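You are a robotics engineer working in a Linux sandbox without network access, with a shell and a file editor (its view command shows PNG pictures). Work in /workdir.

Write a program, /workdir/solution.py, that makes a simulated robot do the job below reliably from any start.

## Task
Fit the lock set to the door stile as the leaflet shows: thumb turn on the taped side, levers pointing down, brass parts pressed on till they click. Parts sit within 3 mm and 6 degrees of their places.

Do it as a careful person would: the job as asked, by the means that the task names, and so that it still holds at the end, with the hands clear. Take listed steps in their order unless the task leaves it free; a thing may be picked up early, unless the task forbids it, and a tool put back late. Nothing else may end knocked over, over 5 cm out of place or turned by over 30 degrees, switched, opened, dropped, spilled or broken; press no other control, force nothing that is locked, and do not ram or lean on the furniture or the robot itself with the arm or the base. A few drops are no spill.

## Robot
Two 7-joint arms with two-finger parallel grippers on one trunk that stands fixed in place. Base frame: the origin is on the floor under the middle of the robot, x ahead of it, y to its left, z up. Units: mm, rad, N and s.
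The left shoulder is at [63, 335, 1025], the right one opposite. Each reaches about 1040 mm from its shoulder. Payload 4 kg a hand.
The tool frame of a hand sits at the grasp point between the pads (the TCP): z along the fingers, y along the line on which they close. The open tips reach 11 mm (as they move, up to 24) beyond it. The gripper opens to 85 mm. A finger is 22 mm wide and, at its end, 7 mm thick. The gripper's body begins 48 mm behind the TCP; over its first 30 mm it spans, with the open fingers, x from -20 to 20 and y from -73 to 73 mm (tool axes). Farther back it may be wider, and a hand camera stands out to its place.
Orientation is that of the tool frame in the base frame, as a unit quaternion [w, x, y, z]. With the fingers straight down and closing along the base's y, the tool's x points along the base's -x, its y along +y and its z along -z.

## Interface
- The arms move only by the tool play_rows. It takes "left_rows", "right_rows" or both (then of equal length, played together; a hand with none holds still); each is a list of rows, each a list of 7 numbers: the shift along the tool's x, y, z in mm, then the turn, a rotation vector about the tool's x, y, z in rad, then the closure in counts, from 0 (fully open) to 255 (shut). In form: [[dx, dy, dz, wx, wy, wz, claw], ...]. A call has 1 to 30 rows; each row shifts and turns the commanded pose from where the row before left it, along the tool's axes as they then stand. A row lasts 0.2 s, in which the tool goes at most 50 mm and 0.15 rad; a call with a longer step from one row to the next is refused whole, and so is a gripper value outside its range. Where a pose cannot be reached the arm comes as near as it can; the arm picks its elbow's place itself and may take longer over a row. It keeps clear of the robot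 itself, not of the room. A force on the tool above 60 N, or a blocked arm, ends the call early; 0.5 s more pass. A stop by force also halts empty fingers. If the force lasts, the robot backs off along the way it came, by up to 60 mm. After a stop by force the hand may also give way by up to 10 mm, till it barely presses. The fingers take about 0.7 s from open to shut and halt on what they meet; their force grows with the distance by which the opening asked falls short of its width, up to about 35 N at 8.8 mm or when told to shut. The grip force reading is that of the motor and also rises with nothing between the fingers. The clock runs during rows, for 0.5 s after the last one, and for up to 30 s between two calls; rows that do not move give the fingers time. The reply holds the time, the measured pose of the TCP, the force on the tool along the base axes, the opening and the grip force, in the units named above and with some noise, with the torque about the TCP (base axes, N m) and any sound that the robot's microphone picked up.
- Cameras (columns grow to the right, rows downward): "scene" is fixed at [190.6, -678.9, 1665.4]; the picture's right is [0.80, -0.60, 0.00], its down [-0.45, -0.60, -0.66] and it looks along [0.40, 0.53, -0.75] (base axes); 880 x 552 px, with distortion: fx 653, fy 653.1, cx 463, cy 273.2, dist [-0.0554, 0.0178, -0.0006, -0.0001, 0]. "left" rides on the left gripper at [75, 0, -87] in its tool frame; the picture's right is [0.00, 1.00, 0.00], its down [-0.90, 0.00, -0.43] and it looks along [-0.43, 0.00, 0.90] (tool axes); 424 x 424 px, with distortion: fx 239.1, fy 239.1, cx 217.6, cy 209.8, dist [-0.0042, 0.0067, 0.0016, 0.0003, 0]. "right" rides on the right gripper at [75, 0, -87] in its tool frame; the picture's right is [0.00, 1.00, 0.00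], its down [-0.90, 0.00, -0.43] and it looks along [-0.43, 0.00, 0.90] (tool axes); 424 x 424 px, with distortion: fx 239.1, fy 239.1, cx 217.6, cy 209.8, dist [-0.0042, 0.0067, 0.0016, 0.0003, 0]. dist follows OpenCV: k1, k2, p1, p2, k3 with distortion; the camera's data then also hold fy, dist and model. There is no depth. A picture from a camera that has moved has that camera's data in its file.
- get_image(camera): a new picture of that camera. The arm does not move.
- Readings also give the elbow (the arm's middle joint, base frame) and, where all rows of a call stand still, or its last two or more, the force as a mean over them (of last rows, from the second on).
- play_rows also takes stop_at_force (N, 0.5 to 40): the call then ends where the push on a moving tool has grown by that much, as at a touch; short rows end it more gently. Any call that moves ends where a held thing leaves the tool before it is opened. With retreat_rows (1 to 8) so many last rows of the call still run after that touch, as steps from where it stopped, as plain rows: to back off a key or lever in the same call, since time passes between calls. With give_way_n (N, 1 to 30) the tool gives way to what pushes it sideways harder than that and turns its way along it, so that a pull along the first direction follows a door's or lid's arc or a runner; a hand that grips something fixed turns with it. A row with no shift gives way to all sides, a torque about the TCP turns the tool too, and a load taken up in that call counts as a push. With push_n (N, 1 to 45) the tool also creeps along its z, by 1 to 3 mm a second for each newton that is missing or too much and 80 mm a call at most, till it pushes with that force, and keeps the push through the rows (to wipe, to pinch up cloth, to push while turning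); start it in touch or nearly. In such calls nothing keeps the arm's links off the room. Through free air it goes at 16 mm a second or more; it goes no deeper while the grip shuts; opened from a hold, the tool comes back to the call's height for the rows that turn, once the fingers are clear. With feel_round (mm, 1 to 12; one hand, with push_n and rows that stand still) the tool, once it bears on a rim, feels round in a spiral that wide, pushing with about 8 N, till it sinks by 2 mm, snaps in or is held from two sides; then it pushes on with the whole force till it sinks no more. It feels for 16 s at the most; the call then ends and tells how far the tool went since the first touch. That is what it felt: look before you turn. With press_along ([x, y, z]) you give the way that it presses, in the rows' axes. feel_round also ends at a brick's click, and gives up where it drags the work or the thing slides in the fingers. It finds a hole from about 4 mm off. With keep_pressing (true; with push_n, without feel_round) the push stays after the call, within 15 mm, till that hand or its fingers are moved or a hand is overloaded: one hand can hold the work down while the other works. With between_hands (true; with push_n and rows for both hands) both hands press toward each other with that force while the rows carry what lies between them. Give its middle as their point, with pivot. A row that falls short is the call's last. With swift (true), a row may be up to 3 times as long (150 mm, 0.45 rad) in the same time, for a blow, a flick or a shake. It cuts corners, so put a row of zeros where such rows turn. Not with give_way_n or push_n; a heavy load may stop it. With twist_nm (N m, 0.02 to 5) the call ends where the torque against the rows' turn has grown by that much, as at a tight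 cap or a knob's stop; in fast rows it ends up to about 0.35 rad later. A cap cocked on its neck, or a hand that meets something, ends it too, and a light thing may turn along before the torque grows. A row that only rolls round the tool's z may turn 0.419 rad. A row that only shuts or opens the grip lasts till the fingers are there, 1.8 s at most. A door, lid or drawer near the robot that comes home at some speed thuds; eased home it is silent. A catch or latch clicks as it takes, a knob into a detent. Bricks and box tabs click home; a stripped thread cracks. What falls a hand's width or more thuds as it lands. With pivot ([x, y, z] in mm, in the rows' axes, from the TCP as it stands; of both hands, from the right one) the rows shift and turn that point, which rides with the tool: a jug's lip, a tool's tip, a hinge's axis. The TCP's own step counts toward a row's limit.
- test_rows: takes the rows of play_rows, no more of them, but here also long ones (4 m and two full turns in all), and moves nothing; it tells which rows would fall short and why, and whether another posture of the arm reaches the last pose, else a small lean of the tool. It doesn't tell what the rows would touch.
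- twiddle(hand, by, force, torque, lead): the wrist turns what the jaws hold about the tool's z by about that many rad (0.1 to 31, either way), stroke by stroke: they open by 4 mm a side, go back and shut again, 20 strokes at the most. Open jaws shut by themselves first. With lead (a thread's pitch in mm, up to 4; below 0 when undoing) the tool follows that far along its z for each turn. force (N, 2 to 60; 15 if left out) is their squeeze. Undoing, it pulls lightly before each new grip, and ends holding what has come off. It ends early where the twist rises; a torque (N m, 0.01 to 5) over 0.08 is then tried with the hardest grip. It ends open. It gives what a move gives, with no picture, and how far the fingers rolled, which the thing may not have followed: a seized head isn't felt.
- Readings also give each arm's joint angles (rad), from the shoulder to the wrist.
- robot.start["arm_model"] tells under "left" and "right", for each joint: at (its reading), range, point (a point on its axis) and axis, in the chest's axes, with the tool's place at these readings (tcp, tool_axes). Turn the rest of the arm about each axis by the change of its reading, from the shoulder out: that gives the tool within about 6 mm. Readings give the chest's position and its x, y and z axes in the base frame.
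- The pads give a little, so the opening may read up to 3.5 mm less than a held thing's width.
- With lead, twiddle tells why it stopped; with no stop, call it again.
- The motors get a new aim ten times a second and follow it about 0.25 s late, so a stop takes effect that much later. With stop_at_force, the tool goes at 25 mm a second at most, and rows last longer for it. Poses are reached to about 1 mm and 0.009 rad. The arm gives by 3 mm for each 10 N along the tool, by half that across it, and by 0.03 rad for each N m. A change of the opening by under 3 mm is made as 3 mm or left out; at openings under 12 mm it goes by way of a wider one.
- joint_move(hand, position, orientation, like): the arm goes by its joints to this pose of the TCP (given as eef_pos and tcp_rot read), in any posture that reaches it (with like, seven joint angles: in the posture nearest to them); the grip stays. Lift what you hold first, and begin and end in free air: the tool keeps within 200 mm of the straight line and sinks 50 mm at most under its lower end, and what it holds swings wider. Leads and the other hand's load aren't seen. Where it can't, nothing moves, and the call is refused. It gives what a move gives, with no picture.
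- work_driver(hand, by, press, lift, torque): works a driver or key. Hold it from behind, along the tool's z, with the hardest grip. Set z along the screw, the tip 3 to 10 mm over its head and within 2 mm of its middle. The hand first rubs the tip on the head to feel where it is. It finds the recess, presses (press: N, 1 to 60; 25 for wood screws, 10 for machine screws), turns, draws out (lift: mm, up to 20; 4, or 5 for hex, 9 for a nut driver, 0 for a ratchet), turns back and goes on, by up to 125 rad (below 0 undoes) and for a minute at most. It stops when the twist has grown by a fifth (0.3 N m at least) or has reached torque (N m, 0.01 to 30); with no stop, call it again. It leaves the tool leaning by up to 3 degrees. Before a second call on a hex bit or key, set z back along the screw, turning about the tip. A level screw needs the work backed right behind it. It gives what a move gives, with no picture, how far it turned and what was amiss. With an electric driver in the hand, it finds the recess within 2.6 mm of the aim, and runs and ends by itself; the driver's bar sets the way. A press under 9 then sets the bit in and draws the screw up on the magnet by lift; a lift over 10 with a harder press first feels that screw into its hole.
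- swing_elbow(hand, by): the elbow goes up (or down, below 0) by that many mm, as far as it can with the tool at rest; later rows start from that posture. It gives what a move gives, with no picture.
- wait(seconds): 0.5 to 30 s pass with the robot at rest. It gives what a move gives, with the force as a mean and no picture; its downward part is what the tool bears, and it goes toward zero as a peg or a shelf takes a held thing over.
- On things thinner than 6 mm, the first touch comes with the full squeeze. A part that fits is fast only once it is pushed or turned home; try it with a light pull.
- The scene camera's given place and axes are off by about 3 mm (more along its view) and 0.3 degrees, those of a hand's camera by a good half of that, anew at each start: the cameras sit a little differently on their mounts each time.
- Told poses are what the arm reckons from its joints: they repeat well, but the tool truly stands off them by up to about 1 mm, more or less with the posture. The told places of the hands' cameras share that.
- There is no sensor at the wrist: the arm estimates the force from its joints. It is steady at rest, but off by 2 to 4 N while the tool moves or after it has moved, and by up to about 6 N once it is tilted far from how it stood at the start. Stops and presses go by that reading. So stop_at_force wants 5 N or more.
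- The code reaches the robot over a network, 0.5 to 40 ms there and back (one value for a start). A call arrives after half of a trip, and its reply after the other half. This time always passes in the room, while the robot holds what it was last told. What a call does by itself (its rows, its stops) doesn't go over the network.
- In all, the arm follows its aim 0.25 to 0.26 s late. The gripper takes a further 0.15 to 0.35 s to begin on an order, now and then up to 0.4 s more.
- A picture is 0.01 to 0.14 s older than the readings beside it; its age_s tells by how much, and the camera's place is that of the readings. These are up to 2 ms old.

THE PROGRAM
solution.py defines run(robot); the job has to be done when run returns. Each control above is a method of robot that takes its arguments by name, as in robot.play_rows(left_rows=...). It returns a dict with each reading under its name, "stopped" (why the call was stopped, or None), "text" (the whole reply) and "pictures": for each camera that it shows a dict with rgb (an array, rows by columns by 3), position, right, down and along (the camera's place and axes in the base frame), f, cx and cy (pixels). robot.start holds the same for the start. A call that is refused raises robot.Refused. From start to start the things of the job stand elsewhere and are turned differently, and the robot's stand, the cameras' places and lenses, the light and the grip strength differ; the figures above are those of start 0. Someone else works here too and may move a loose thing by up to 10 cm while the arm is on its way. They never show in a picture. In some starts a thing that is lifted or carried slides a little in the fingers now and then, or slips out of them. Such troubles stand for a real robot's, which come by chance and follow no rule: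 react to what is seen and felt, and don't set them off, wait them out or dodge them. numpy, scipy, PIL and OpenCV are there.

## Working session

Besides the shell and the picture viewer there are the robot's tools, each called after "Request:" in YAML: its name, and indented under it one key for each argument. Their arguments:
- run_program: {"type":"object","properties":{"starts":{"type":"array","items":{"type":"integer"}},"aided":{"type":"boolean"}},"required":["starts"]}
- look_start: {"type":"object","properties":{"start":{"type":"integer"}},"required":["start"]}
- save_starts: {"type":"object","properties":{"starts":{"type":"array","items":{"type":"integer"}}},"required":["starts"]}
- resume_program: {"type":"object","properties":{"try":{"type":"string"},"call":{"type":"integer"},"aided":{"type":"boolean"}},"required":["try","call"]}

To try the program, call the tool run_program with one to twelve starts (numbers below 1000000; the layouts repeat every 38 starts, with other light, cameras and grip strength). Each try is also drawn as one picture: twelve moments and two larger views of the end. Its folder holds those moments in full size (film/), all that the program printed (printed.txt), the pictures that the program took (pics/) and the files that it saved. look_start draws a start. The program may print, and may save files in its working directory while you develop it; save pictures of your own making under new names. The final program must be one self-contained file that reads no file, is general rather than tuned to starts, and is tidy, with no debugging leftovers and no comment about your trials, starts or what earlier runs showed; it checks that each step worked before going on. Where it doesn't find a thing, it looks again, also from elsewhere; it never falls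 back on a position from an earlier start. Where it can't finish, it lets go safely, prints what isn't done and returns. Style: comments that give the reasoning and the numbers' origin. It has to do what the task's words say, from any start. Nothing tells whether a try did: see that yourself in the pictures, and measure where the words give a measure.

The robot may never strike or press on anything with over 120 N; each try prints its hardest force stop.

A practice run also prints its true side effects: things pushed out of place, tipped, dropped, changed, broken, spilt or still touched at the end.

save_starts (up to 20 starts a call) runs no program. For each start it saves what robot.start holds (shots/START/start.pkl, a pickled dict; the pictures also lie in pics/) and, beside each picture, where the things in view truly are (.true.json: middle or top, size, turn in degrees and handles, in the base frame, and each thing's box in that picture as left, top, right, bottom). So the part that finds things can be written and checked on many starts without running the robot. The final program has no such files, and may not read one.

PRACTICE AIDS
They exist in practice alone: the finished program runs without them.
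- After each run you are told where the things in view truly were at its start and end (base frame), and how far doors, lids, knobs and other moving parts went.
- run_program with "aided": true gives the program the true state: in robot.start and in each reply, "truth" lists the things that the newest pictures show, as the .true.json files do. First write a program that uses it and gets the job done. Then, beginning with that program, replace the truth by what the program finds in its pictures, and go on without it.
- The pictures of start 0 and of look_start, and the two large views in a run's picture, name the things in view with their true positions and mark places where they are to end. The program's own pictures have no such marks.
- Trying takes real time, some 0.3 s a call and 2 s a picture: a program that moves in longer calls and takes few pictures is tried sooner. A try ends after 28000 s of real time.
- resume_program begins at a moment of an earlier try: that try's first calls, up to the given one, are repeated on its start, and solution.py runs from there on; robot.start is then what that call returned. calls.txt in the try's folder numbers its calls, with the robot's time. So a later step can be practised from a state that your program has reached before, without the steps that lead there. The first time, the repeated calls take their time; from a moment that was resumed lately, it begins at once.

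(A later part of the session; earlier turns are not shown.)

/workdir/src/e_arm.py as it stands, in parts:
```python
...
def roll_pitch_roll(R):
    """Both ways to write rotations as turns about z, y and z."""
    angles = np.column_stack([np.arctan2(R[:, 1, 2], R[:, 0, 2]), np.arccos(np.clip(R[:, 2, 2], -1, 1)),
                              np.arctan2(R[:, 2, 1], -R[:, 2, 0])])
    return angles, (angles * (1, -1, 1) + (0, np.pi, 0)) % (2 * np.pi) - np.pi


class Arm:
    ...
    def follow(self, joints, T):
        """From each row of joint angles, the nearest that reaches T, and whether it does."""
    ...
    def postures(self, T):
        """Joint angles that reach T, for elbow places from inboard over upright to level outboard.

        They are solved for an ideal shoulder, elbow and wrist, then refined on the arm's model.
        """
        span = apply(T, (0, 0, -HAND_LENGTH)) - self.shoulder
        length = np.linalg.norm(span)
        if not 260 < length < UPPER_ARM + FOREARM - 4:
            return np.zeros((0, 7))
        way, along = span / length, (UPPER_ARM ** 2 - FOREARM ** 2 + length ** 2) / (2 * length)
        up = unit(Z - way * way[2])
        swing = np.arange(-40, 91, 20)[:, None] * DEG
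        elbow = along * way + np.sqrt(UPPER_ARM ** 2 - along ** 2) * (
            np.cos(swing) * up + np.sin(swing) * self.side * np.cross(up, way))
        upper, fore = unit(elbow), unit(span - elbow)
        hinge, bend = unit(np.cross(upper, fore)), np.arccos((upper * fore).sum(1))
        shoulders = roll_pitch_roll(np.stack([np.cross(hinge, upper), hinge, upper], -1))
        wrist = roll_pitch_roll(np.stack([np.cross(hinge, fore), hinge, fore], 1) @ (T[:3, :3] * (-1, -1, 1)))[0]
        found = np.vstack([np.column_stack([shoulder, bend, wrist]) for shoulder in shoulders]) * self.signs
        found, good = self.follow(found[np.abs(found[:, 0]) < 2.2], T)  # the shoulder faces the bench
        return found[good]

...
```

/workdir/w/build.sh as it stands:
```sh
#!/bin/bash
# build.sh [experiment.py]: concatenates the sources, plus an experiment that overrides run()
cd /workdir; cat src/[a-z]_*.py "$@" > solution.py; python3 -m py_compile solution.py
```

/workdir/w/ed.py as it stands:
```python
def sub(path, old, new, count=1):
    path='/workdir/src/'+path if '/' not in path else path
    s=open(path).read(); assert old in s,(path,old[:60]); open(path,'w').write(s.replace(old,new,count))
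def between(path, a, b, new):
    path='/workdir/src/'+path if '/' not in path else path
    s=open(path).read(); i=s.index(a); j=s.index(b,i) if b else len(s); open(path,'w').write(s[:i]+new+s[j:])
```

```bash
cd /workdir; cat src/g_parts.py src/i_plan.py; cat w/log.py w/slack.py
```

```text
# ---------------------------------------------------------------------------
# The parts: how they lie, how they are held and how they go in.
# Each goes in along the -z of its own frame.
# ---------------------------------------------------------------------------

def fingertips(at, down, axes, width):
    """The pose with these axes at which the fingers, going `down`, reach as far as `at`.

    A leaning finger leads with a corner, so `at` moves toward that: 8 of 11 mm at 30 degrees.
    """
    slope = axes[:, 0] @ down
    aside = 8 * np.clip(slope / 0.5, -1, 1)
    tip = at - down * (11 - abs(aside)) * abs(slope) - aside * axes[:, 0]
    return pose(tip, axes) @ shift(z=-tip_reach(width))


class Grip:
    """The tool's pose T in a part's frame; a `final` grip can put the part in its place.

    `reach` is its pose at the part on the bench; it differs if the part swings square in the fingers.
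    """

    def __init__(self, T, width, cost, final, reach=None):
        self.T, self.width, self.cost, self.final = T, width, cost, final
        self.reach = T if reach is None else reach


def pinches(at, down, across, width, leans=(0, 12, -12, 23, -23, 34, -34, 45, -45), cost=0.0, final=False):
    """Grips that close along `across` and lean about it, with the camera on either side.

    Upright is best; else the camera sees more from the upper side of the leaning hand.
    """
    grips = []
    for lean, flip in itertools.product(leans, (1, -1)):
        axes = (aim((0, 0, 0), down, flip * np.cross(across, down)) @ turn(Y, flip * lean * DEG))[:3, :3]
        extra = 0.012 * abs(lean) + 0.5 * (abs(lean) > 40) + 0.2 * (flip * lean < 0)
        grips.append(Grip(fingertips(np.array(at, float), down, axes, width), width, cost + extra, final))
    return grips


class Kind:
    """
    lies, falls: how it is laid out, and how else it may come to lie once it has fallen
    turns: the turns that leave it the same
    entry: how far from its place it is held before it goes in, about 5 mm short of any touch
    short: how far from its place the fingers have to let go
    button: where its outer side is pressed, and at what opening
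    clicks: whether it snaps on
    peek: how far aside it is first held, where it would hide the stile from the hand's camera
    least: the lowest score at which a sighting counts
    """

    def __init__(self, name, model, lies, falls=(), grips=(), turns=(np.eye(4),), entry=0.0, short=0.0,
                 button=None, clicks=True, peek=0.0, least=0.45):
        self.name, self.model, self.lies, self.falls, self.grips, self.turns = name, model, lies, list(falls), grips, turns
        self.entry, self.short, self.button, self.clicks, self.peek, self.least = entry, short, button, clicks, peek, least
        self.balls = np.column_stack([spaced(edge_points(model), 40), np.full(40, 3.0)])


class Part:
    def __init__(self, kind):
        self.kind = kind
        self.at = self.lie = None  # its pose and how it lies, while it is on the bench
        self.arm = self.grip = self.held = None  # `held` is its pose in the tool frame
        self.place = None  # its pose in the stile's frame, once it is in
        self.last = None  # where it was last known to be
        self.fallen = self.pressed = self.done = False
        self.misses = 0  # tries to put it in since it was taken up
        self.failures = []  # the arms and grips with which taking it up went wrong

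    @property
    def spot(self):
        return self.at @ inv(self.lie.T)


RAIL_TOP = 20.0
UPSIDE_DOWN = turn(X, np.pi)


def spindle_kind(name, model, half, thickness, short):
    """Held at its outer end by a hand that leans outward; between the rails the fingers go deep."""
    lying = [aim((0, 0, z + thickness / 2), X, Z) for z in (RAIL_TOP, 0)]
    return Kind(name, model, [Lie(model, lying[0], 2, colour="metal")], [Lie(model, lying[1], 2)],
                pinches((-8, 0, half - 2), -X, -Y, thickness, (30, 45), final=True)
                + pinches((1 - thickness / 2, 0, half - 7), -X, -Y, thickness, (20, 30), 0.6, final=True),
                [roll @ flip for roll in rolls(4) for flip in (np.eye(4), UPSIDE_DOWN)],
                entry=HALF_THICK + BOSS_HEIGHT + half + 5, short=short, button=((0, 0, half), 0), clicks=False, least=0.55)


def tipped(model, radius, rim_height, top_radius, top_height, roll=0.0):
    """A disc with a knob that lies on its side, on the disc's front edge and the knob's end."""
    slant = np.arctan2(radius - top_radius, top_height - rim_height)
    T = turn(Y, np.pi / 2 + slant) @ shift(-radius, 0, -rim_height) @ turn(Z, roll)
    return Lie(model, T, tilt=3.0)


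def rim_pinches(radius, across):
    """Grips on the rim of a disc that lies face down or on its side."""
    return (pinches((0, 0, 8), Z, across, 2 * radius, (0, 15, -15))
            + [grip for side in (1, -1) for grip in pinches(6 * side * np.cross(across, Z) + 4 * Z, side * np.cross(across, Z), across, 2 * radius)])


def lever_pinches(down):
    """Grips on a lever that lies flat: on its handle, also a little askew as that is round, or on its neck."""
    grips = pinches(NECK * Z - 60 * X + 7.5 * down, down, Z, 18.8) + pinches(20 * Z + 7.5 * down, down, X, 18.8, cost=1.0)
    for askew in (turn(X, a * DEG) for a in (14, -14)):
        grips += pinches(NECK * Z - 70 * X + 3 * apply(askew, down), apply(askew, down), askew[:3, 2], 18.8, cost=1.5)
    return grips


def blade_pinches():
    """Grips on the thumb turn's blade.  In a tight corner the hand comes 20 degrees askew; the
    blade then rises by 4 mm as it tips square."""
    grips = pinches((0, 0, 21), -Z, Y, 7.6, final=True)
    return grips + [Grip(grip.T, grip.width, grip.cost + 2.5, True, shift(z=32) @ turn(X, a * DEG) @ shift(z=-28) @ grip.T)
                    for grip in grips for a in (20, -20)]


def make_kinds():
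    lever_flat = [shift(z=9.4) @ aim((0, 0, 0), side * Y, X) @ shift(45, 0, -29) for side in (1, -1)]
    kinds = [
        Kind("lock", LOCK, [Lie(LOCK, shift(z=89), 2, (0, 180), "metal")], [Lie(LOCK, shift(z=81), 2, (0, 180))],
             pinches((37, 0, 1.5), -Z, Y, 9.6, (15, -15, 25, -25, 35, -35, 45, -45), final=True),
             entry=90, button=((0, 0, 0), 0), clicks=False, peek=60, least=0.25),
        spindle_kind("long spindle", LONG_SPINDLE, 54, 8, short=5),
        spindle_kind("short spindle", SHORT_SPINDLE, 38, 6, short=14),
        Kind("faceplate", FACEPLATE, [Lie(FACEPLATE, shift(z=RAIL_TOP + 3), 2, (0, 180), "metal")],
             [Lie(FACEPLATE, shift(z=3), 2, (0, 180))],
             pinches((42, 0, -6), -Z, Y, 24, (0, 15, -15, 25, -25), final=True)
             + pinches((0, 0, -6), -Z, Y, 24, (0, 15, -15, 25, -25), 0.4, final=True)
             + pinches((0, 0, -2.5), -Z, Y, 24, (0, 10, -10), 1.0, final=True),
             entry=25, short=8, button=((-5, 0, 0), 0), least=0.5),
        Kind("indicator", INDICATOR, [Lie(INDICATOR, np.eye(4), 0)],
             [Lie(INDICATOR, shift(z=21) @ UPSIDE_DOWN, 0), tipped(INDICATOR, 20.1, 9.2, 11.8, 20.6)],
             pinches((0, 0, 10.4), -Z, Y, 23.6, final=True) + rim_pinches(20.1, Y), rolls(24),
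             entry=20, button=((0, 0, 21), 0), least=0.35),
        Kind("thumb turn", THUMB_TURN, [Lie(THUMB_TURN, np.eye(4), 0, range(0, 180, 30))],
             [tipped(THUMB_TURN, 20.1, 9.2, 3.8, 36.3, np.pi / 2), tipped(THUMB_TURN, 20.1, 9.2, 14.7, 36.3)],
             blade_pinches() + rim_pinches(20.1, X) + rim_pinches(20.1, Y)
             + [grip for roll in rolls(12)[:6] for grip in pinches((0, 0, 1.8), -Z, roll[:3, 0], 40.2)], rolls(2),
             entry=20, button=((0, 0, 36.3), 0), least=0.35),
        Kind("rose", ROSE, [Lie(ROSE, np.eye(4), 0)], [Lie(ROSE, shift(z=10) @ UPSIDE_DOWN, 0)],
             pinches((0, 0, 1.8), -Z, Y, 50.2, final=True) + pinches((0, 0, 8.2), Z, Y, 50.2), rolls(24),
             entry=37, button=((0, 0, 10), 20)),
        # A lever is taken up by its handle and passed to the other hand, which holds it along the neck.
        Kind("lever", LEVER, [Lie(LEVER, T) for T in lever_flat],
             grips=pinches((-3, 0, 21), -Z, Y, 18.8, (0, 15, -15), final=True)
             + [grip for side in (1, -1) for grip in lever_pinches(side * Y)],
             entry=28, button=((-7, 0, 57), 0), least=0.3),
        Kind("rest", REST, [Lie(REST, np.eye(4), 2)], least=0.25)]
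    return {kind.name: kind for kind in kinds}


# ---------------------------------------------------------------------------
# Choosing arms and grips.  Costs are about 0 for an easy pose and 1 for a strained one.
# ---------------------------------------------------------------------------

HOVER, NEAR = 120.0, 45.0  # how far back along the fingers the hand stops to look at a part
STAND_OFF = 55.0  # how far before its entry a part is first held, with the boss still in view
LEEWAY = 12.0  # how much wider than a part the fingers open
HAND_OVER, RELAY = 5.0, 15.0  # what it costs to pass a part on in the air, or by way of the bench


def approach(T, *distances):
    return [T @ shift(z=-distance) for distance in distances]


def camera_below(T):
    """A camera above the hand sees the stile's top and stays clear of the bench."""
    return 0.3 * (1 - T[2, 0])


def works_on(arm, frame):
    """Each arm keeps to its own face of the stile; the top is open to both."""
    return arm.side * frame[1, 2] > -0.5


class Planner:
    """The ways to bring one part to one place."""

    def __init__(self, bench, part, place):
        self.bench, self.room, self.arms = bench, bench.room, bench.rig.arms
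        self.part, self.kind, self.place = part, part.kind, place
        self.finals, self.meetings = {}, {}
        for arm, grip in itertools.product(self.arms, self.kind.grips):
            way = grip.final and self.way_in(arm, grip)
            if way:
                self.finals[arm, grip] = way[0] + grip.cost
        if not self.finals:
            raise Trouble("no hand can get at its place")

    def cost(self, arm, route, grip):
        tightness = self.room.tightness(route[::-1], (grip.width + LEEWAY, grip.width), self.part)
        return tightness + arm.effort(route) if np.isfinite(tightness) else np.inf

    def way_down(self, arm, T, grip):
        """The cost of going down to a pose on the bench, which a hand does at 50 degrees off upright at most."""
        return self.cost(arm, approach(T, HOVER, 80, NEAR, 20, 0), grip) if T[2, 2] < -0.64 else np.inf

    def way_in(self, arm, grip):
        """Cost and pose (stile's frame) of the best among the part's like poses at its place."""
        options = []
        for goal in (self.place @ like for like in self.kind.turns):
            heights = self.kind.entry + STAND_OFF, self.kind.entry, self.kind.short
            route = [self.bench.stile @ goal @ shift(z=z) @ grip.T for z in heights]
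            route[0] = shift(y=arm.side * self.kind.peek) @ route[0]
            if works_on(arm, goal):
                options.append((self.cost(arm, route, grip) + camera_below(route[0]), goal))
        return cheapest(options)

    def meeting(self, giver, hold):
        """Cost, the giver's pose, the part's like turn and the taker's grip for a hand-over."""
        if (giver, hold) not in self.meetings:
            # Over the bench and beside the stile, so that a part that slips falls on nothing.
            x, y = self.bench.stile[:2, 3]
            middle = (max(x - 120, 430), y - np.copysign(max(abs(y), 110), y), 1060)
            options = []
            for (taker, grip), like in itertools.product(sorted(self.finals, key=self.finals.get), self.kind.turns):
                if taker is giver or len(options) >= 60:
                    continue
                T = inv(hold.T) @ like @ grip.T
                if min(between(placed(pose_, hand_balls(grip.width + LEEWAY)), hand_balls(width))
                       for pose_ in approach(T, 0, 25, 50) for width in (hold.width, hold.width + LEEWAY)) < 2:
                    continue
                # Each hand comes from its own side, and together they point down or ahead.
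                common = Z + T[:3, 2] + 1e-3 * X
                both = aim((0, 0, 0), common, Z - T[:3, 2])
                for pitch, yaw in itertools.product((0, 30, 60, -30), (0, 25, -25)):
                    tool = (pose(middle) @ turn(Z, yaw * DEG) @ turn(Y, -pitch * DEG)
                            @ aim((0, 0, 0), -Z, -giver.side * Y) @ inv(both))
                    cost = giver.effort(approach(tool, 0, 70))
                    if np.isfinite(cost):
                        cost += taker.effort(approach(tool @ T, 80, 0)) + 0.003 * (abs(pitch) + abs(yaw))
                    if np.isfinite(cost):
                        options.append((cost + self.finals[taker, grip], tool, like, grip))
            self.meetings[giver, hold] = cheapest(options)
        return self.meetings[giver, hold]

    def pick(self, at):
        """Cost, arm, grip and tool pose with which to take the part up where it lies `at`."""
        def least(arm, grip):
            onward = self.finals.get((arm, grip), HAND_OVER + min(self.finals.values()))
            return grip.cost + self.part.failures.count((arm, grip)) + onward

        options = [(np.inf,)]
        for arm, grip in sorted(itertools.product(self.arms, self.kind.grips), key=lambda pair: least(*pair)):
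            if least(arm, grip) > min(option[0] for option in options) - 0.1:
                break
            way = cheapest((self.way_down(arm, T, grip), T) for T in (at @ like @ grip.reach for like in self.kind.turns))
            if way:
                cost = way[0] + least(arm, grip)
                if (arm, grip) not in self.finals:
                    cost += self.meeting(arm, grip)[0] if self.meeting(arm, grip) else RELAY - HAND_OVER
                options.append((cost, arm, grip, way[1]))
        return cheapest(options)

    def resting_places(self, arm, grip):
        """Lies, spots and tool poses in which the arm could put the part down, the easiest first."""
        for place, lie in itertools.product(self.bench.free_spots(self.part), self.kind.lies + self.kind.falls):
            hold = min((lie.T @ like @ grip.T for like in self.kind.turns), key=lambda T: T[2, 2])
            spots = [pose(place) @ roll for roll in rolls(12) if lie.bare]
            costs = [self.way_down(arm, spot @ hold, grip) for spot in spots]
            yield from [(lie, spots[i], spots[i] @ hold) for i in np.argsort(costs)[:3] if costs[i] < 2]

    def relay(self, arm, grip):
        """A resting place, if possible one from which the part can be brought straight to its place."""
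        places = list(itertools.islice(self.resting_places(arm, grip), 15))
        if not places:
            raise Trouble("there is no room to put it down")
        return next((place for place in places if (self.pick(place[1] @ place[0].T) or [np.inf])[0] < RELAY), places[0])


def touch_pose(bench, part, frame):
    """The arm and the tool's pose (stile's frame) for the finger tips on the button of a part at `frame`."""
    point, width = part.kind.button
    options = []
    for grip, roll in itertools.product(pinches((0, 0, 0), -Z, Y, width, (0, 15, -15, 30, -30)), rolls(4)[:2]):
        T = frame @ pose(point) @ roll @ grip.T
        route = [bench.stile @ frame @ shift(z=z) @ inv(frame) @ T for z in (80, 0)]
        # Tips that lie flat on the part are the surest, so leaning counts threefold.
        cost = (bench.room.tightness(route[1:], [width], part) + bench.room.tightness(route[:1], [OPEN], part)
                + 3 * grip.cost + camera_below(route[0]))
        options += [(cost + arm.effort(route) + 0.2 * gap(arm.at, route[0])[1] + 0.5 * (gap(arm.at, route[0])[0] > 200), arm, T)
                    for arm in bench.rig.arms if works_on(arm, frame) and np.isfinite(cost)]
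    if not cheapest(options):
        raise Trouble(f"no hand can press on the {part.kind.name}")
    return cheapest(options)[1:]


# ======== development logging (never part of the final program) ========
import time as _time, pickle as _pickle, traceback as _tb, builtins as _b
np.set_printoptions(precision=1, suppress=True, linewidth=200)
_LOG = open("log.txt", "w"); _S = {"n": 0, "depth": 0, "rig": None, "pics": [], "job": None}
def L(*a):
    r = _S["rig"]
    _b.print("%4d %5.0f %s" % (_S["n"], r.reading["time"] if r else 0, " " * _S["depth"]) + " ".join(str(x) for x in a), file=_LOG, flush=True)
def print(*a):
    L("PRINT", *a); _b.print("[%d]" % _S["n"], *a)
def _d(D): return "%s %s" % (D[:3, 3], rotvec(D) / DEG)
def _wrap(cls, name, before=None, after=None):
    f = getattr(cls, name)
    def g(*a, **k):
        if before: L(name, before(*a, **k))
        _S["depth"] += 1
        try: r = f(*a, **k)
        finally: _S["depth"] -= 1
        if after: L(name, "->", after(r, *a, **k))
        return r
    setattr(cls, name, g)
_order = Rig.order
def _order2(self, arm, control, **a):
    _S["rig"] = self; _S["n"] += 1
    try: return _order(self, arm, control, **a)
    except self.robot.Refused as e: _S["n"] -= 1; L("REFUSED", str(e)[:150]); raise
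    finally:
        r = self.reading
        if r.get("heard") or (r.get("stopped") and "as was asked" not in r["stopped"]): L("#", arm.name, control, r.get("heard"), r.get("stopped"))
        if "feel_round" in a: L("#", [l for l in r["text"].split("\n") if not l.startswith(("left_", "right_", "chest", "time", "stops so"))])
Rig.order = _order2
_picture = Rig.picture
def _picture2(self, c):
    _S["rig"] = self; _S["n"] += 1; r = self.robot.get_image(camera=c); _S["truth"] = r.get("truth"); return r["pictures"][c]
Rig.picture = _picture2
_view = Arm.view
def _view2(self, p):
    v = _view(self, p); job = _S["job"]; v.n = len(_S["pics"])
    _S["pics"].append(dict(n=_S["n"], arm=self.name, frame=v.frame, tool=v.screens[0][1], width=self.width, stile=job.bench.stile, truth=_S.get("truth"),
        parts=[(q.kind.name, q.at, q.held if q.arm is self else None, q.place) for q in job.bench.parts]))
    _pickle.dump(_S["pics"], open("views.pkl", "wb")); return v
Arm.view = _view2
def _truth(part):
    t = [q for q in (_S.get("truth") or []) if isinstance(q, dict) and q.get("name", "").endswith(part.kind.name)]
    return [(q["centre"], q["yaw"], q["tilt"]) for q in t]
def _grip(p): return "%s w%.0f #%d" % (p.arm.name, p.grip.width, p.kind.grips.index(p.grip)) if p.arm else "-"
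_wrap(Job, "do", lambda s, st: "======== " + st.title + " cpu %.0f" % _time.process_time())
_wrap(Bench, "survey", None, lambda r, s: "%s leaflet %s " % (_d(s.stile), None if s.leaflet is None else s.leaflet[:2, 3]) + " ".join("%s%s" % (p.kind.name, None if p.at is None else p.spot[:2, 3]) for p in s.parts))
_wrap(Bench, "find", lambda s, p: p.last, lambda r, s, p: (p.spot[:2, 3], (p.kind.lies + p.kind.falls).index(p.lie), _truth(p)))
_wrap(Bench, "refresh", None, lambda r, s, v, p, anew: ("pic%d" % v.n, None if p.at is None else (p.spot[:3, 3], round(yaw_of(p.spot) / DEG)), _truth(p)))
_sighting = Bench.sighting
def _sighting2(self, kind, lie, chart, spot, twins):
    r = _sighting(self, kind, lie, chart, spot, twins)
    if r[1] > 0.2 or _S["depth"] > 2: L("sight", kind.name, (kind.lies + kind.falls).index(lie), r[0][:2, 3], "%.2f" % r[1])
    return r
Bench.sighting = _sighting2
_wrap(Planner, "pick", None, lambda r, s, at: r and "%.1f %s #%d z%s" % (r[0], r[1].name, s.kind.grips.index(r[2]), r[3][:3, 2]))
_wrap(Job, "pick", lambda s, p, pl: "", lambda r, s, p, pl: _grip(p))
_wrap(Job, "grasp", None, lambda r, s, p, arm, g, at: "width %.1f F%s off %s" % (arm.width, arm.force, _d(p.held @ g.T)))
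_C={'lock':(0,0,-30),'faceplate':(0,0,-1.5),'long spindle':(0,0,0),'short spindle':(0,0,0),'indicator':(0,0,10.5),'thumb turn':(0,0,18.2),'rose':(0,0,5),'lever':(-45,0,29)}
_S["cases"]=[]
def _case(**k): _S["cases"].append(k); _pickle.dump(_S["cases"], open("cases.pkl", "wb"))
def _near(part, p):
    t = _truth(part); return min(t, key=lambda t: np.linalg.norm(t[0] - p)) if t else None
_hp = held_pose
def held_pose(part, view, tool, slack, screens):
    r = _hp(part, view, tool, slack, screens); held = inv(tool) @ r; c = _C[part.kind.name]; t = _near(part, apply(r, c))
    _case(f="held", pic=view.n, kind=part.kind.name, width=part.grip.width, armw=part.arm.width, held=part.held, tool=tool, at=part.arm.at, slack=slack, stile=screens[0][1] if screens else None, truth=t, out=held, nominal=inv(part.grip.T))
    L("held_pose pic%d w%.1f off %s %s" % (view.n, part.arm.width, _d(held @ part.grip.T), _S["fits"]), "" if t is None else "err %s tilt %s/%.0f" % (apply(inv(part.arm.at), t[0]) - apply(held, c), t[2], np.arccos(np.clip(r[2, 2], -1, 1)) / DEG))
    return r
_so = stands_out
def stands_out(bench, part):
    r = "lost"
    try: r = _so(bench, part); return r
    finally:
        t = _near(part, part.last); n = len(_S["pics"]) - 1
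        _case(f="out", pic=n, kind=part.kind.name, place=part.place, truth=t, out=r, hands=[(a.name, a.at, a.width) for a in bench.rig.arms])
        L("stands_out pic%d %s %s %s" % (n, r if r == "lost" else round(r, 1), _S["fits"], t))
_si = stile_in
def stile_in(bench, views, screens=()):
    r = _si(bench, views, screens); L("sight stile pic%d %s %s" % (views[-1].n, _d(r), _S["fits"][-1])); return r
for _n in ("hand_over", "set_down", "back_up", "secure", "recover"): _wrap(Job, _n, lambda *a: "")
def _ins(s, p, st, goal): _S["goal"] = (s, p, goal); return _grip(p)
_wrap(Job, "insert", _ins)
_lu = Job.line_up
def _lu2(s, p, goal): _S["place"] = _lu(s, p, goal); return _S["place"]
Job.line_up = _lu2
def _state(arm):
    s, p, goal = _S.get("goal") or (None, None, None)
    if p is None or p.arm is not arm or "place" not in _S: return "%s at %s F%s w%.1f" % (arm.name, arm.at[:3, 3], arm.force - arm.idle_force, arm.width)
    G = _S["place"]
    return "%s F%s w%.1f" % (_d(inv(G) @ arm.at @ p.held), (arm.force - arm.idle_force) @ G[:3, :3], arm.width)
_wrap(Arm, "creep", None, lambda r, arm, *a: "%s %s" % (r, _state(arm)))
_wrap(Arm, "press", None, lambda r, arm, way, f, **k: "%s %s %s" % (f, k or "", _state(arm)))
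_wrap(Arm, "relax", None, lambda r, arm, way: _state(arm))
_wrap(Arm, "tare", None, lambda r, arm: "%s %s" % (arm.idle_force, _state(arm)))
_wrap(Arm, "travel", None, lambda r, arm, T, then=(), ask=True: "%s %s q%s" % (arm.name, T[:3, 3].round(), arm.joints))
_fit = fit
def fit(*a, **k):
    r = _fit(*a, **k); _S["fits"] = (_S.get("fits") or [])[-1:] + [round(r[1], 2)]; return r
_init = Job.__init__
def _init2(self, robot): _S["job"] = self; _init(self, robot); _S["rig"] = self.rig
Job.__init__ = _init2
_run = run
def run(robot):
    try: _run(robot)
    except Exception: L(_tb.format_exc()); _b.print(_tb.format_exc()[-600:])
    _b.print("time", _S["rig"].reading["time"], "calls", _S["n"], "cpu %.0f" % _time.process_time())
# experiment: how far can a spindle be pushed into the first part's socket?
_do = Job.do
def _do2(self, step):
    _do(self, step)
    first = step.title == "indicator" or (step.kind == "lever" and not all(self.parts[s].done for s in STEPS))
    if first and self.rig.reading["time"] > 0 and SLACK_TEST:
        sp = self.bench.all(step.over)[0]; arm = self.rig.arm(-step.side)
        try:
            frame = sp.place if works_on(arm, sp.place) else sp.place @ UPSIDE_DOWN
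            L("SLACK before", stands_out(self.bench, sp))
            a, way = self.touch(sp, frame, beyond=6); a.withdraw()
            L("SLACK after", stands_out(self.bench, sp))
        except (Trouble, Lost) as e: L("SLACK failed", e)
Job.do = _do2
_run0 = run
def run(robot):
    global SLACK_TEST
    SLACK_TEST = int(robot.start["left_eef_pos"][2] * 10) % 3 == 0
    L("slack test", SLACK_TEST); _run0(robot)
```

```bash
cd /workdir/w; cat > /tmp/e.py <<'E'
from ed import *
sub('e_arm.py','''        shoulders = roll_pitch_roll(np.stack([np.cross(hinge, upper), hinge, upper], -1))
''','''        forward, backward = roll_pitch_roll(np.stack([np.cross(hinge, upper), hinge, upper], -1))
        shoulder = np.where(np.abs(forward[:, :1]) < 2.2, forward, backward)  # so that it faces the bench
''')
sub('e_arm.py','''        found = np.vstack([np.column_stack([shoulder, bend, wrist]) for shoulder in shoulders]) * self.signs
        found, good = self.follow(found[np.abs(found[:, 0]) < 2.2], T)  # the shoulder faces the bench
''','''        found, good = self.follow(np.column_stack([shoulder, bend, wrist]) * self.signs, T)
''')
E
PYTHONPATH=. python /tmp/e.py; cd ..; w/build.sh; cat w/mock.py | head -120; (H=1 python w/mock.py 0 19 > /tmp/ma.txt 2>&1 & H=1 python w/mock.py 3 7 > /tmp/mb.txt 2>&1; wait); cat /tmp/ma.txt /tmp/mb.txt | cut -c1-220
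```

```text
# kinematic mock: whole job without vision, to catch planning errors
import p1, dev, sys, time
from dev import *
class Mock(Fake):
    def bind(s,job): s.job=job; s.rig=job.rig; s.cmd={a.name:a.at for a in s.rig.arms}; s.t=0; s.n=0; s.low=1e9; s.want=None
    def out(s,heard=None): r=s.rig.reading; r['stopped']=None; r['heard']=heard; r['time']=s.t; s.n+=1; return r
    def put(s,arm,q):
        a=arm.aimed; setj(arm,q); arm.aimed=a
    def play_rows(s,left_rows=None,right_rows=None,**o):
        arm=s.rig.arms[0 if left_rows else 1]; rows=left_rows or right_rows
        for r in rows:
            assert np.linalg.norm(r[:3])<=50 and np.linalg.norm(r[3:6])<=.15
            s.cmd[arm.name]=T=s.cmd[arm.name]@shift(*r[:3])@turn(r[3:6])
            q,ok=arm.follow(arm.joints[None],T)
            if not ok[0]: print('   !! row falls short',arm.name,T[:3,3],q[0])
            s.put(arm,q[0]); s.t+=.2
        s.t+=.5; w=85*(1-rows[-1][6]/255)
        if rows[-1][6]==255: w=s.want.get(arm.name,0) if s.want else 0
        s.rig.reading[arm.name+'_gripper_width']=w
        return s.out('snap' if 'push_n' in o and o['push_n']>19 else None)
    def joint_move(s,hand,position,orientation,like):
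        arm=s.rig.arms[hand=='right']
        if len(arm.load): P=arm.chain(np.linspace(arm.joints,like,12))[2][:,:3,3]; s.high=max(getattr(s,'high',0),P[:,2].max()); s.over=max(getattr(s,'over',-999),s.rig.room.overhang(P).max()); s.carry=getattr(s,'carry',0)+3*np.abs(arm.joints-like).max()
        if len(arm.load) and os.environ.get('H') and (P[:,2].max()>1130 or s.rig.room.overhang(P).max()>0): print('  high',[p.kind.name for p in s.job.bench.parts if p.arm is arm],hand,arm.joints.round(1),'->',np.round(like,1),P[0].round(),P[-1].round(),'top %.0f over %.0f'%(P[:,2].max(),s.rig.room.overhang(P).max()))
        pass; s.t+=3*np.abs(arm.joints-like).max()+.5; s.put(arm,np.array(like)); s.cmd[hand]=qpose(position,orientation); return s.out()
    def get_image(s,camera):
        arm=s.rig.arms[camera=='right']; C=arm.at@MOUNT; p=dict(s.start0['pictures'][camera]); p.update(position=C[:3,3],right=C[:3,0],along=C[:3,2]); return {'pictures':{camera:p}}
dev.fit=lambda m,T,*a,**k:(T,.6); dev.scan=lambda m,T,*a,**k:T
Bench.refresh=lambda *a,**k:None
_g=Job.grasp
def g(s,part,arm,grip,at): s.rig.robot.want[arm.name]=grip.width; _g(s,part,arm,grip,at)
Job.grasp=g
_l=Job.let_go
def l(s,arm,w): s.rig.robot.want[arm.name]=0; _l(s,arm,w)
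Job.let_go=l
_w=dev.watch
def w(bench,arm,part,at,merit,tools):
    _w(bench,arm,part,at,merit,tools); e=(arm.at@arm.mount)[:3,3]; m=apply(at,part.kind.balls[:,:3]).mean(0)
    if os.environ.get('V') or merit(unit(e-m))<.6: print('   watch',arm.name,part.kind.name,'held' if part.arm else 'fitted','merit %.2f'%merit(unit(e-m)),unit(e-m))
dev.watch=w
p1.Fake=Mock
for st in map(int,sys.argv[1:]):
    t=time.time(); job=p1.layout(st); r=job.rig.robot; r.start0=dict(r.start); r.bind(job); r.want={}
    for a in job.rig.arms: r.put(a,a.joints); a.aimed=a.haven=a.at; r.cmd[a.name]=a.at
    job.share_out()
    try:
        while job.next_step():
            s=job.next_step()
            if job.parts[s].at is None: job.bench.fix(job.parts[s],s.place); job.parts[s].done=True; continue
            job.do(s)
        for a in job.rig.arms: a.park()
    except Trouble as e: print('STOP',e)
    print(st,'sim %.0f calls %d cpu %.0f high %.0f over %.0f carry %.0f'%(r.t,r.n,time.time()-t,r.high,r.over,r.carry),flush=True)
  high ['rose'] left [ 1.   0.8 -0.5  1.3  1.2  1.2 -1.8] -> [ 0.9  0.8 -0.2  1.5  0.3  1.3 -1.2] [ 474. -213.  962.] [345.  -4. 851.] top 962 over 75
  high ['rose'] left [ 0.9  0.8 -0.2  1.5  0.3  1.3 -1.2] -> [ 0.9  0.7  0.2  1.7 -0.6  1.3 -0.6] [345.  -4. 851.] [217. -26. 882.] top 882 over 203
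  high ['rose'] left [ 0.9  0.7  0.2  1.7 -0.6  1.3 -0.6] -> [ 0.8  0.6  0.5  1.9 -1.5  1.4 -0.1] [217. -26. 882.] [ 353. -134. 1000.] top 1000 over 204
  high ['rose'] left [ 0.8  0.6  0.5  1.9 -1.5  1.4 -0.1] -> [ 0.7  0.6  0.8  2.1 -2.5  1.5  0.5] [ 353. -134. 1000.] [ 623.   38. 1180.] top 1180 over 67
  high ['rose'] left [ 0.7  0.6  0.8  2.1 -2.5  1.5  0.5] -> [ 0.7  1.1  0.8  2.1 -2.5  1.5  0.5] [ 623.   38. 1180.] [623.  38. 867.] top 1180 over -203
0 sim 892 calls 507 cpu 34 high 1180 over 204 carry 96
right rose: the right arm finds no clear way to [489. -88. 868.]
right rose: the right arm finds no clear way to [489. -88. 868.]
  high ['rose'] right [ 1.3  1.3  0.7  0.5  0.1  1.6 -1.8] -> [ 1.4  1.2  0.5  0.6 -0.1  2.  -1.5] [482. 176. 849.] [261. 153. 855.] top 855 over 9
  high ['rose'] right [ 1.4  1.2  0.5  0.6 -0.1  2.  -1.5] -> [ 1.1  1.3 -0.6  0.7  1.4  1.8 -2.2] [261. 153. 855.] [466. 194. 875.] top 875 over 9
19 sim 926 calls 521 cpu 54 high 1106 over 9 carry 94
3 sim 909 calls 525 cpu 39 high 1090 over -64 carry 97
7 sim 884 calls 515 cpu 35 high 1097 over -68 carry 88
```

```bash
cd /workdir; cat src/h_bench.py src/f_find.py
```

```text
# ---------------------------------------------------------------------------
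# Keeping track of what is where.
# ---------------------------------------------------------------------------

# Points on the bench (stile's frame) to look at: the two sides first, then what those views miss.
LOOKOUTS = [(0, 240), (0, -240), (-170, 70), (-170, -70), (190, 130), (150, -110), (-110, 440), (-110, -440),
            (190, 400), (120, -400)]


def look_down(arm, point, distance, screens):
    """A view of a point on the bench, from as near above it as the arm comfortably gets."""
    arm.face(point, [(0.03 * (90 - rise), eye) for rise, eye in eyes_round(point, distance, (90, 78, 66, 54))
                     if not any(hidden(model, T, eye, point[None] + 10 * Z, grow=15)[0] for model, T in screens)])
    return arm.look()


class Bench:
    def __init__(self, rig):
        self.rig, self.room = rig, rig.room
        kinds = make_kinds()
        self.parts = [Part(kinds[name]) for name in [*kinds, "rose", "lever"]]
        self.stile = self.leaflet = None

    def all(self, name):
        return [part for part in self.parts if part.kind.name == name]

    def fitted(self, but=None):
        return [(part.kind.model, self.stile @ part.place) for part in self.parts if part.place is not None and part is not but]

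    def screens(self, but=None):
        """What may hide the bench."""
        return [(STILE + BRACKETS, self.stile)] + self.fitted(but) + ([] if self.leaflet is None else [(LEAFLET, self.leaflet)])

    def chart(self, view):
        return Chart(view, self.stile, self.screens())

    def lay(self, part, lie, spot):
        """Note that a part lies at a spot."""
        part.lie, part.at, part.last = lie, spot @ lie.T, spot[:3, 3]
        self.room.put(part, part.kind.model, part.at)
        if lie is self.all("lock")[0].kind.lies[0]:
            self.room.put("holder", HOLDER, spot)

    def forget(self, part):
        part.at = None
        self.room.remove(part)

    def fix(self, part, place):
        """Note that a part is at its place (stile's frame)."""
        part.arm, part.place, part.last = None, place, apply(self.stile, place[:3, 3])
        self.room.put(part, part.kind.model, self.stile @ place)

    def unfix(self, part):
        part.place, part.fallen, part.pressed, part.done = None, True, False, False
        self.room.remove(part)

    def missing(self):
        return [part for part in self.parts if part.at is None and part.arm is None and part.place is None]

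    def survey(self):
        """Find the stile, the leaflet and the parts."""
        pictures = self.rig.reading["pictures"]
        for arm in self.rig.arms:
            arm.calibrate(pictures[arm.name])
        # Until the bench has been seen, the hands stay above the tallest thing on it, the leaflet.
        self.room.put("unseen", [Box((250, 2000), (-2000, 2000), (0, 1010))], np.eye(4))
        views = [View(pictures["scene"])] + [arm.view(pictures[arm.name]) for arm in self.rig.arms]
        self.stile, share = find_stile(views)
        for arm in self.rig.arms:
            if share < 0.33:
                views = [look_down(arm, np.array([580, 100 * arm.side - 80, BENCH_Z]), 520, [])]
                self.stile, share = find_stile(views)
                arm.park()
        if share < 0.33:
            raise Trouble("the stile wasn't found")
        self.room.put("fixed", STILE + BRACKETS + WALLS, self.stile)
        self.room.put("bench", [Box((-2000, 2000), (-2000, 2000), (0, BENCH_Z))], np.eye(4))
        self.room.top = apply(self.stile, (BENCH.low + BENCH.high) / 2)[:2], (BENCH.high - BENCH.low)[:2] / 2
        views = [self.look_out(x, y) for x, y in LOOKOUTS[:2]]
        self.stile = fit(STILE, self.stile, views, (3, 3, 0.3, 0.05, 0.05, 2), reach=4)[0]
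        self.room.put("fixed", STILE + BRACKETS + WALLS, self.stile)
        self.leaflet = find_leaflet([self.chart(view) for view in views + [View(self.rig.picture("scene"))]], self.stile)
        if self.leaflet is not None:
            self.room.put("leaflet", LEAFLET, self.leaflet)
        self.room.remove("unseen")
        self.spot(self.missing(), [self.chart(view) for view in views])
        self.search(self.missing(), LOOKOUTS[2:])

    def look_out(self, x, y, distance=520):
        arm = self.rig.arm(y)
        if np.linalg.norm(arm.other.at[:2, 3] - apply(self.stile, (x, y, 0))[:2]) < 300:
            arm.other.park()
        return look_down(arm, apply(self.stile, (x, y, -180)), distance, self.screens())

    def search(self, parts, lookouts):
        """Look from place after place till the parts are found."""
        for x, y in lookouts:
            parts = [part for part in parts if part.at is None]
            if not parts:
                return
            try:
                self.spot(parts, [self.chart(self.look_out(x, y, 420))])
            except Trouble:
                continue

    def find(self, part):
        """Look for a lost part, first where it was last."""
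        lookouts = LOOKOUTS
        if part.last is not None:
            last = np.clip(apply(inv(self.stile), part.last)[:2], (-200, -600), (250, 600))
            last[1] = np.copysign(max(abs(last[1]), 70), last[1])  # beside the stile, not on it
            lookouts = [last] + sorted(LOOKOUTS, key=lambda point: np.linalg.norm(point - last))
        self.search([part], lookouts)
        if part.at is None:
            raise Trouble("it wasn't found")

    def sighting(self, kind, lie, chart, spot, twins):
        """Measure a thing at a spot; the red knob is what tells the indicator from the thumb turn."""
        spot, score = lie.measure(chart, spot, twins)
        if lie is kind.lies[0] and kind.name in ("indicator", "thumb turn"):
            red = chart.read("red", apply(spot, circle(shift(z=21), 4, 2)[0])).mean() > 0
            score *= red == (kind.name == "indicator")
        return spot, score

    def is_taken(self, lie, spot, but):
        """Whether another part is known to lie there."""
        probes = apply(spot, lie.inner) - 2 * Z
        return any(hidden(part.kind.model, part.at, 1e6 * Z, probes * (1, 1, 0) + BENCH_Z * Z, grow=2).mean() > 0.3
                   for part in self.parts if part.at is not None and part is not but and part.kind.grips and but.kind.grips)

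    def spot(self, parts, charts):
        """Give places to those of the parts that the charts show, the surest sightings first."""
        sightings = []
        for kind in {part.kind.name: part.kind for part in parts}.values():
            fallen = any(part.fallen for part in parts if part.kind is kind)
            for lie, chart in itertools.product(kind.lies + kind.falls * fallen, charts):
                sightings += [(*self.sighting(kind, lie, chart, spot, lie.twins), kind, lie) for spot in lie.guesses(chart, 4)]
        parts = list(parts)
        for spot, score, kind, lie in sorted(sightings, key=lambda sighting: -sighting[1]):
            part = next((part for part in parts if part.kind is kind), None)
            if part and score > kind.least and not self.is_taken(lie, spot, part):
                self.lay(part, lie, spot)
                parts.remove(part)

    def refresh(self, view, wanted, anew):
        """Measure the parts that a close view shows; any may have been moved meanwhile.

        With `anew`, the wanted part's way of lying is decided afresh, as it is seen better now.
        """
        chart, moved = self.chart(view), []
        for part in self.parts:
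            if part.at is not None and (part is wanted or part.lie.shown(chart, part.spot) > 0.8):
                twins = part.lie.twins if anew and part is wanted else (0,)
                spot, score = self.sighting(part.kind, part.lie, chart, part.spot, twins)
                if score > part.kind.least and not (anew and part is wanted and part.fallen):
                    self.lay(part, part.lie, spot)
                else:
                    moved.append(part)
        if wanted in moved:
            self.forget(wanted)
        self.spot(moved, [chart])

    def free_spots(self, part):
        """Places where a part could be put down with room round it, the easiest for both arms first."""
        places = apply(self.stile, level_grid(np.arange(-205, 150, 35), np.arange(-420, 421, 35), -180).reshape(-1, 3))
        radius = np.linalg.norm(part.lie.inner[:, :2], axis=1).max() + 5
        places = places[on_bench(self.stile, places, radius + 15)] * (1, 1, 0) + BENCH_Z * Z
        balls = np.column_stack([places + 12 * Z, np.full(len(places), radius)])[:, None]
        places = places[self.room.gap(balls, skip=[part, "bench"]) > 25]
        return places[np.argsort(cdist(places, [arm.shoulder for arm in self.rig.arms]).max(1))]
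# ---------------------------------------------------------------------------
# Finding.  Colour tells roughly where a thing may lie, its edges tell exactly.
# ---------------------------------------------------------------------------

def ramp(values, low, high):
    """0 at `low`, 1 at `high`."""
    return np.clip((values - low) / (high - low), 0, 1)


def level_grid(xs, ys, z):
    return np.stack([*np.meshgrid(xs, ys), np.full((len(ys), len(xs)), float(z))], -1)


def spaced(points, count):
    """Some of the points, each as far as can be from those before it."""
    chosen, far = [], -np.linalg.norm(points - points.mean(0), axis=1)
    for _ in range(count):
        chosen.append(points[far.argmax()])
        away = np.linalg.norm(points - chosen[-1], axis=1)
        far = away if len(chosen) == 1 else np.minimum(far, away)
    return np.array(chosen)


def edge_points(model):
    return np.vstack([points for solid in model for points, _ in solid.edges(1e3 * (X + Y + Z), 3.0)])


def tints(rgb):
    """Warmth (red over blue) and yellowness (green over both); shade hardly changes them."""
    red, green, blue = np.moveaxis(np.log(rgb + 10), -1, 0)
    return np.stack([red - blue, 2 * green - red - blue], -1)


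def on_bench(stile, points, margin):
    """Which points lie over the bench, at least `margin` from its edges."""
    level = apply(inv(stile), points)[..., :2]
    return np.all((level > BENCH.low[:2] + margin) & (level < BENCH.high[:2] - margin), axis=-1)


class Chart:
    """A view laid flat on the bench, with what its colours say.

    Against the blue bench, warmth and yellowness are 0.28 and 0 for steel and for glare, 0.76 and
    0.07 for wood, up to 1.1 and 0.5 for brass; red has a yellowness under -0.15.  The maps hold 1
    for yes, -1 for no and 0 where the bench isn't seen.
    """

    CELL = 2.0

    def __init__(self, view, stile, screens):
        self.view, self.screens = view, screens
        self.corner = stile[:2, 3] - (500, 800)
        points = level_grid(*(self.corner[i] + np.arange(0, size, self.CELL) for i, size in enumerate((1100, 1600))), BENCH_Z)
        self.seen = on_bench(stile, points, 5)
        self.seen[self.seen] = view.sees(points[self.seen], screens)
        tint = tints(view.colours(view.project(points)))
        if self.seen.any():
            shown = tint[self.seen]
            tint -= np.median(shown[shown[:, 0] <= np.percentile(shown[:, 0], 10) + 0.1], axis=0)
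        warmth, yellow = tint[..., 0], tint[..., 1]
        thing = ramp(warmth, 0.09, 0.2)
        wood = ramp(warmth, 0.4, 0.55) * ramp(np.abs(yellow - 0.09 * warmth), 0.2, 0.1)
        shares = {"thing": thing, "metal": thing * (1 - wood), "red": ramp(yellow, -0.05, -0.15)}
        self.maps = {name: ((2 * share - 1) * self.seen).astype(np.float32) for name, share in shares.items()}
        # Places to search: every 3 mm, as a spindle is 6 mm wide.
        places = level_grid(*(self.corner[i] + np.arange(0, size, 3.0) for i, size in enumerate((1100, 1600))), BENCH_Z)
        self.places = places[on_bench(stile, places, 0)]

    def read(self, name, points):
        eye = self.view.eye
        stretch = (eye[2] - BENCH_Z) / np.maximum(eye[2] - points[..., 2:], 1)
        cells = np.rint((eye[:2] + (points[..., :2] - eye[:2]) * stretch - self.corner) / self.CELL).astype(int)
        rows, columns = self.seen.shape
        return self.maps[name][np.clip(cells[..., 1], 0, rows - 1), np.clip(cells[..., 0], 0, columns - 1)]


class Lie:
    """One way for a model to lie: its pose T over a spot on the bench, and probes in and round it.

    Its outline from above repeats `repeats` times in a turn (0: it is round); `twins` are the
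    turns (degrees) among which its edges then decide.  Only "metal" stands out against wood.
    """

    def __init__(self, model, T, repeats=1, twins=(0,), colour="thing", tilt=0.1):
        self.model, self.T, self.twins, self.colour, self.tilt = posed(model, T), T, twins, colour, tilt
        corners = edge_points(self.model)
        self.bare = corners[:, 2].min() < 2  # it lies on the bench itself
        low, high = corners.min(0) - 12, corners.max(0) + 12
        points = level_grid(np.arange(low[0], high[0]), np.arange(low[1], high[1]), 0)
        overhead = 1e6 * Z
        covered = hidden(self.model, np.eye(4), overhead, points - Z)
        for z in np.arange(max(low[2], 0), high[2], 3.0):
            points[hidden(self.model, np.eye(4), overhead, points * (1, 1, 0) + z * Z), 2] = z
        inward = ndimage.distance_transform_edt(covered)
        outward, nearest = ndimage.distance_transform_edt(~covered, return_indices=True)
        points[..., 2] = points[..., 2][tuple(nearest)]
        self.inner = spaced(points[(inward >= 3) & (inward <= 5)], 40)
        # Brass throws a coloured halo on the bench, so the outer probes keep well off it.
        self.outer = spaced(points[np.abs(outward - (7 if colour == "metal" else 10)) <= 1], 40)
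        # Neighbouring turns differ by 5 mm at the far end.
        step = 5 / np.linalg.norm(self.inner[:, :2], axis=1).max()
        self.yaws = np.arange(0, 2 * np.pi / repeats, step) if repeats else [0.0]

    def likeness(self, chart, places, yaw):
        """-1 to 1 for each place: the colour is found within the outline and not round it.

        Up to a third of the probes may be out of sight without loss.
        """
        inner, outer = (chart.read(self.colour, places[:, None] + apply(turn(Z, yaw), probes))
                        for probes in (self.inner, self.outer))
        inner, outer = (values.mean(1) / np.maximum((values != 0).mean(1), 2 / 3) for values in (inner, outer))
        return (inner - outer) / 2

    def guesses(self, chart, count):
        """The likeliest spots (poses on the bench)."""
        places = chart.places
        scores, yaws = np.zeros(len(places)), np.zeros(len(places))
        for yaw in self.yaws:
            probes = apply(turn(Z, yaw), self.inner[:4])
            keep = np.flatnonzero(chart.read(self.colour, places + probes[0]) > 0.3)
            keep = keep[chart.read(self.colour, places[keep, None] + probes).mean(1) > 0.2]
            score = self.likeness(chart, places[keep], yaw)
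            better = score > scores[keep]
            scores[keep[better]], yaws[keep[better]] = score[better], yaw
        for _ in range(count):
            best = scores.argmax()
            if scores[best] < 0.35:
                return
            yield pose(places[best]) @ turn(Z, yaws[best])
            scores[np.linalg.norm(places - places[best], axis=1) < 25] = 0

    def centred(self, chart, spot):
        """The middle of the nearby spots that fit the colours best; highlights don't mislead this."""
        places = spot[:3, 3] + spread(8, 8, 0, 1.0)[:, :3, 3]
        yaws = yaw_of(spot) + (self.yaws[1] * np.linspace(-1.5, 1.5, 7) if len(self.yaws) > 1 else np.zeros(1))
        scores = np.array([self.likeness(chart, places, yaw) for yaw in yaws])
        weights = np.exp((scores - scores.max()) / 0.03)
        place = np.average(places, 0, weights.sum(0))
        return pose((*place[:2], BENCH_Z)) @ turn(Z, np.average(yaws, 0, weights.sum(1)))

    def measure(self, chart, spot, twins):
        """Refine a spot; returns it with a score from 0 to 1, for edges and colour."""
        spot, found = self.centred(chart, spot), []
        step = 10 * DEG if len(self.yaws) == 1 else 1 * DEG
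        changes = spread(2, 2, 0, 1.0, [turn(Z, a * step) for a in (0, -1, 1)])
        for twin in twins:
            T = scan(self.model, spot @ turn(Z, twin * DEG), [chart.view], changes, chart.screens)
            found.append(fit(self.model, T, [chart.view], (2, 2, 0.7, self.tilt, self.tilt, 5), 3.0, chart.screens))
        spot, share = max(found, key=lambda item: item[1])
        return spot, share * self.likeness(chart, spot[None, :3, 3], yaw_of(spot))[0]

    def shown(self, chart, spot):
        """The share of the thing that the chart would show at a spot."""
        return np.mean(chart.read("thing", apply(spot, self.inner)) != 0)


def stile_guesses(view):
    """Places where the level of the stile's top shows a dark slot between two light wooden rims."""
    points = level_grid(np.arange(200, 1100, 2.0), np.arange(-600, 600, 2.0), STILE_TOP)
    rgb = view.colours(view.project(points))
    light = np.log(rgb[..., 0] + 20)
    rim = cv2.blur(light, (100, 3))
    merit = np.minimum(np.roll(rim, 8, 0), np.roll(rim, -8, 0)) - cv2.blur(light, (50, 4))
    merit *= cv2.blur(view.sees(points).astype(np.float32), (100, 20)) > 0.5
    merit *= cv2.blur(tints(rgb)[..., 0], (100, 20)) > 0.03
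    for _ in range(2):
        i, j = np.unravel_index(merit.argmax(), merit.shape)
        merit[max(i - 15, 0):i + 15, max(j - 40, 0):j + 40] = 0
        yield pose(points[i, j])


def find_stile(views):
    """The stile's pose and the share of its outline that lies on edges."""
    changes = spread(24, 6, 0, 2, [turn(Z, a * DEG) for a in (0, -2, 2, -4, 4)])
    return max((fit(STILE, scan(STILE, T, [view], changes), views, (3, 3, 0.3, 0.05, 0.05, 3), reach=4)
                for view in views for T in stile_guesses(view)), key=lambda found: found[1])


def find_leaflet(charts, stile):
    """The leaflet's pose, or None: paper lies just within its lower and side edges, bench just outside."""
    along, up = np.linspace(-200, 200, 17), np.linspace(20, 200, 6)
    inner = apply(SHEET_FRAME, [(0, y, 12) for y in along] + [(0, s * 200, z) for s in (1, -1) for z in up])
    outer = apply(SHEET_FRAME, [(0, y, -12) for y in along] + [(0, s * 226, z) for s in (1, -1) for z in up])
    places = apply(stile, level_grid(np.arange(0, 400, 8), np.arange(-520, 520, 8), -180).reshape(-1, 3))
    best = 0.6, None
    for yaw in np.arange(-30, 31, 3) * DEG:
        score = 0
        for chart in charts:
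            paper, bench = (chart.read("thing", places[:, None] + apply(turn(Z, yaw), probes)) for probes in (inner, outer))
            score += ((paper > 0.5) & (bench < -0.5)).mean(1) - 0.5 * (paper < -0.5).mean(1)
        best = max(best, (score.max(), pose(places[score.argmax()]) @ turn(Z, yaw)), key=lambda item: item[0])
    if best[1] is None:
        return None
    views, screens = [chart.view for chart in charts], charts[0].screens
    T = scan(LEAFLET, best[1], views, spread(12, 12, 0, 2, [turn(Z, a * DEG) for a in (0, -1, 1, -2, 2)]), screens)
    return fit(LEAFLET, T, views, (4, 4, 0.5, 0.1, 1, 1), 3.0, screens)[0]
```

```bash
cd /workdir; w/build.sh w/log.py w/slack.py; python -c "import solution"; rm -f log.txt
```

```text
(no output)
```

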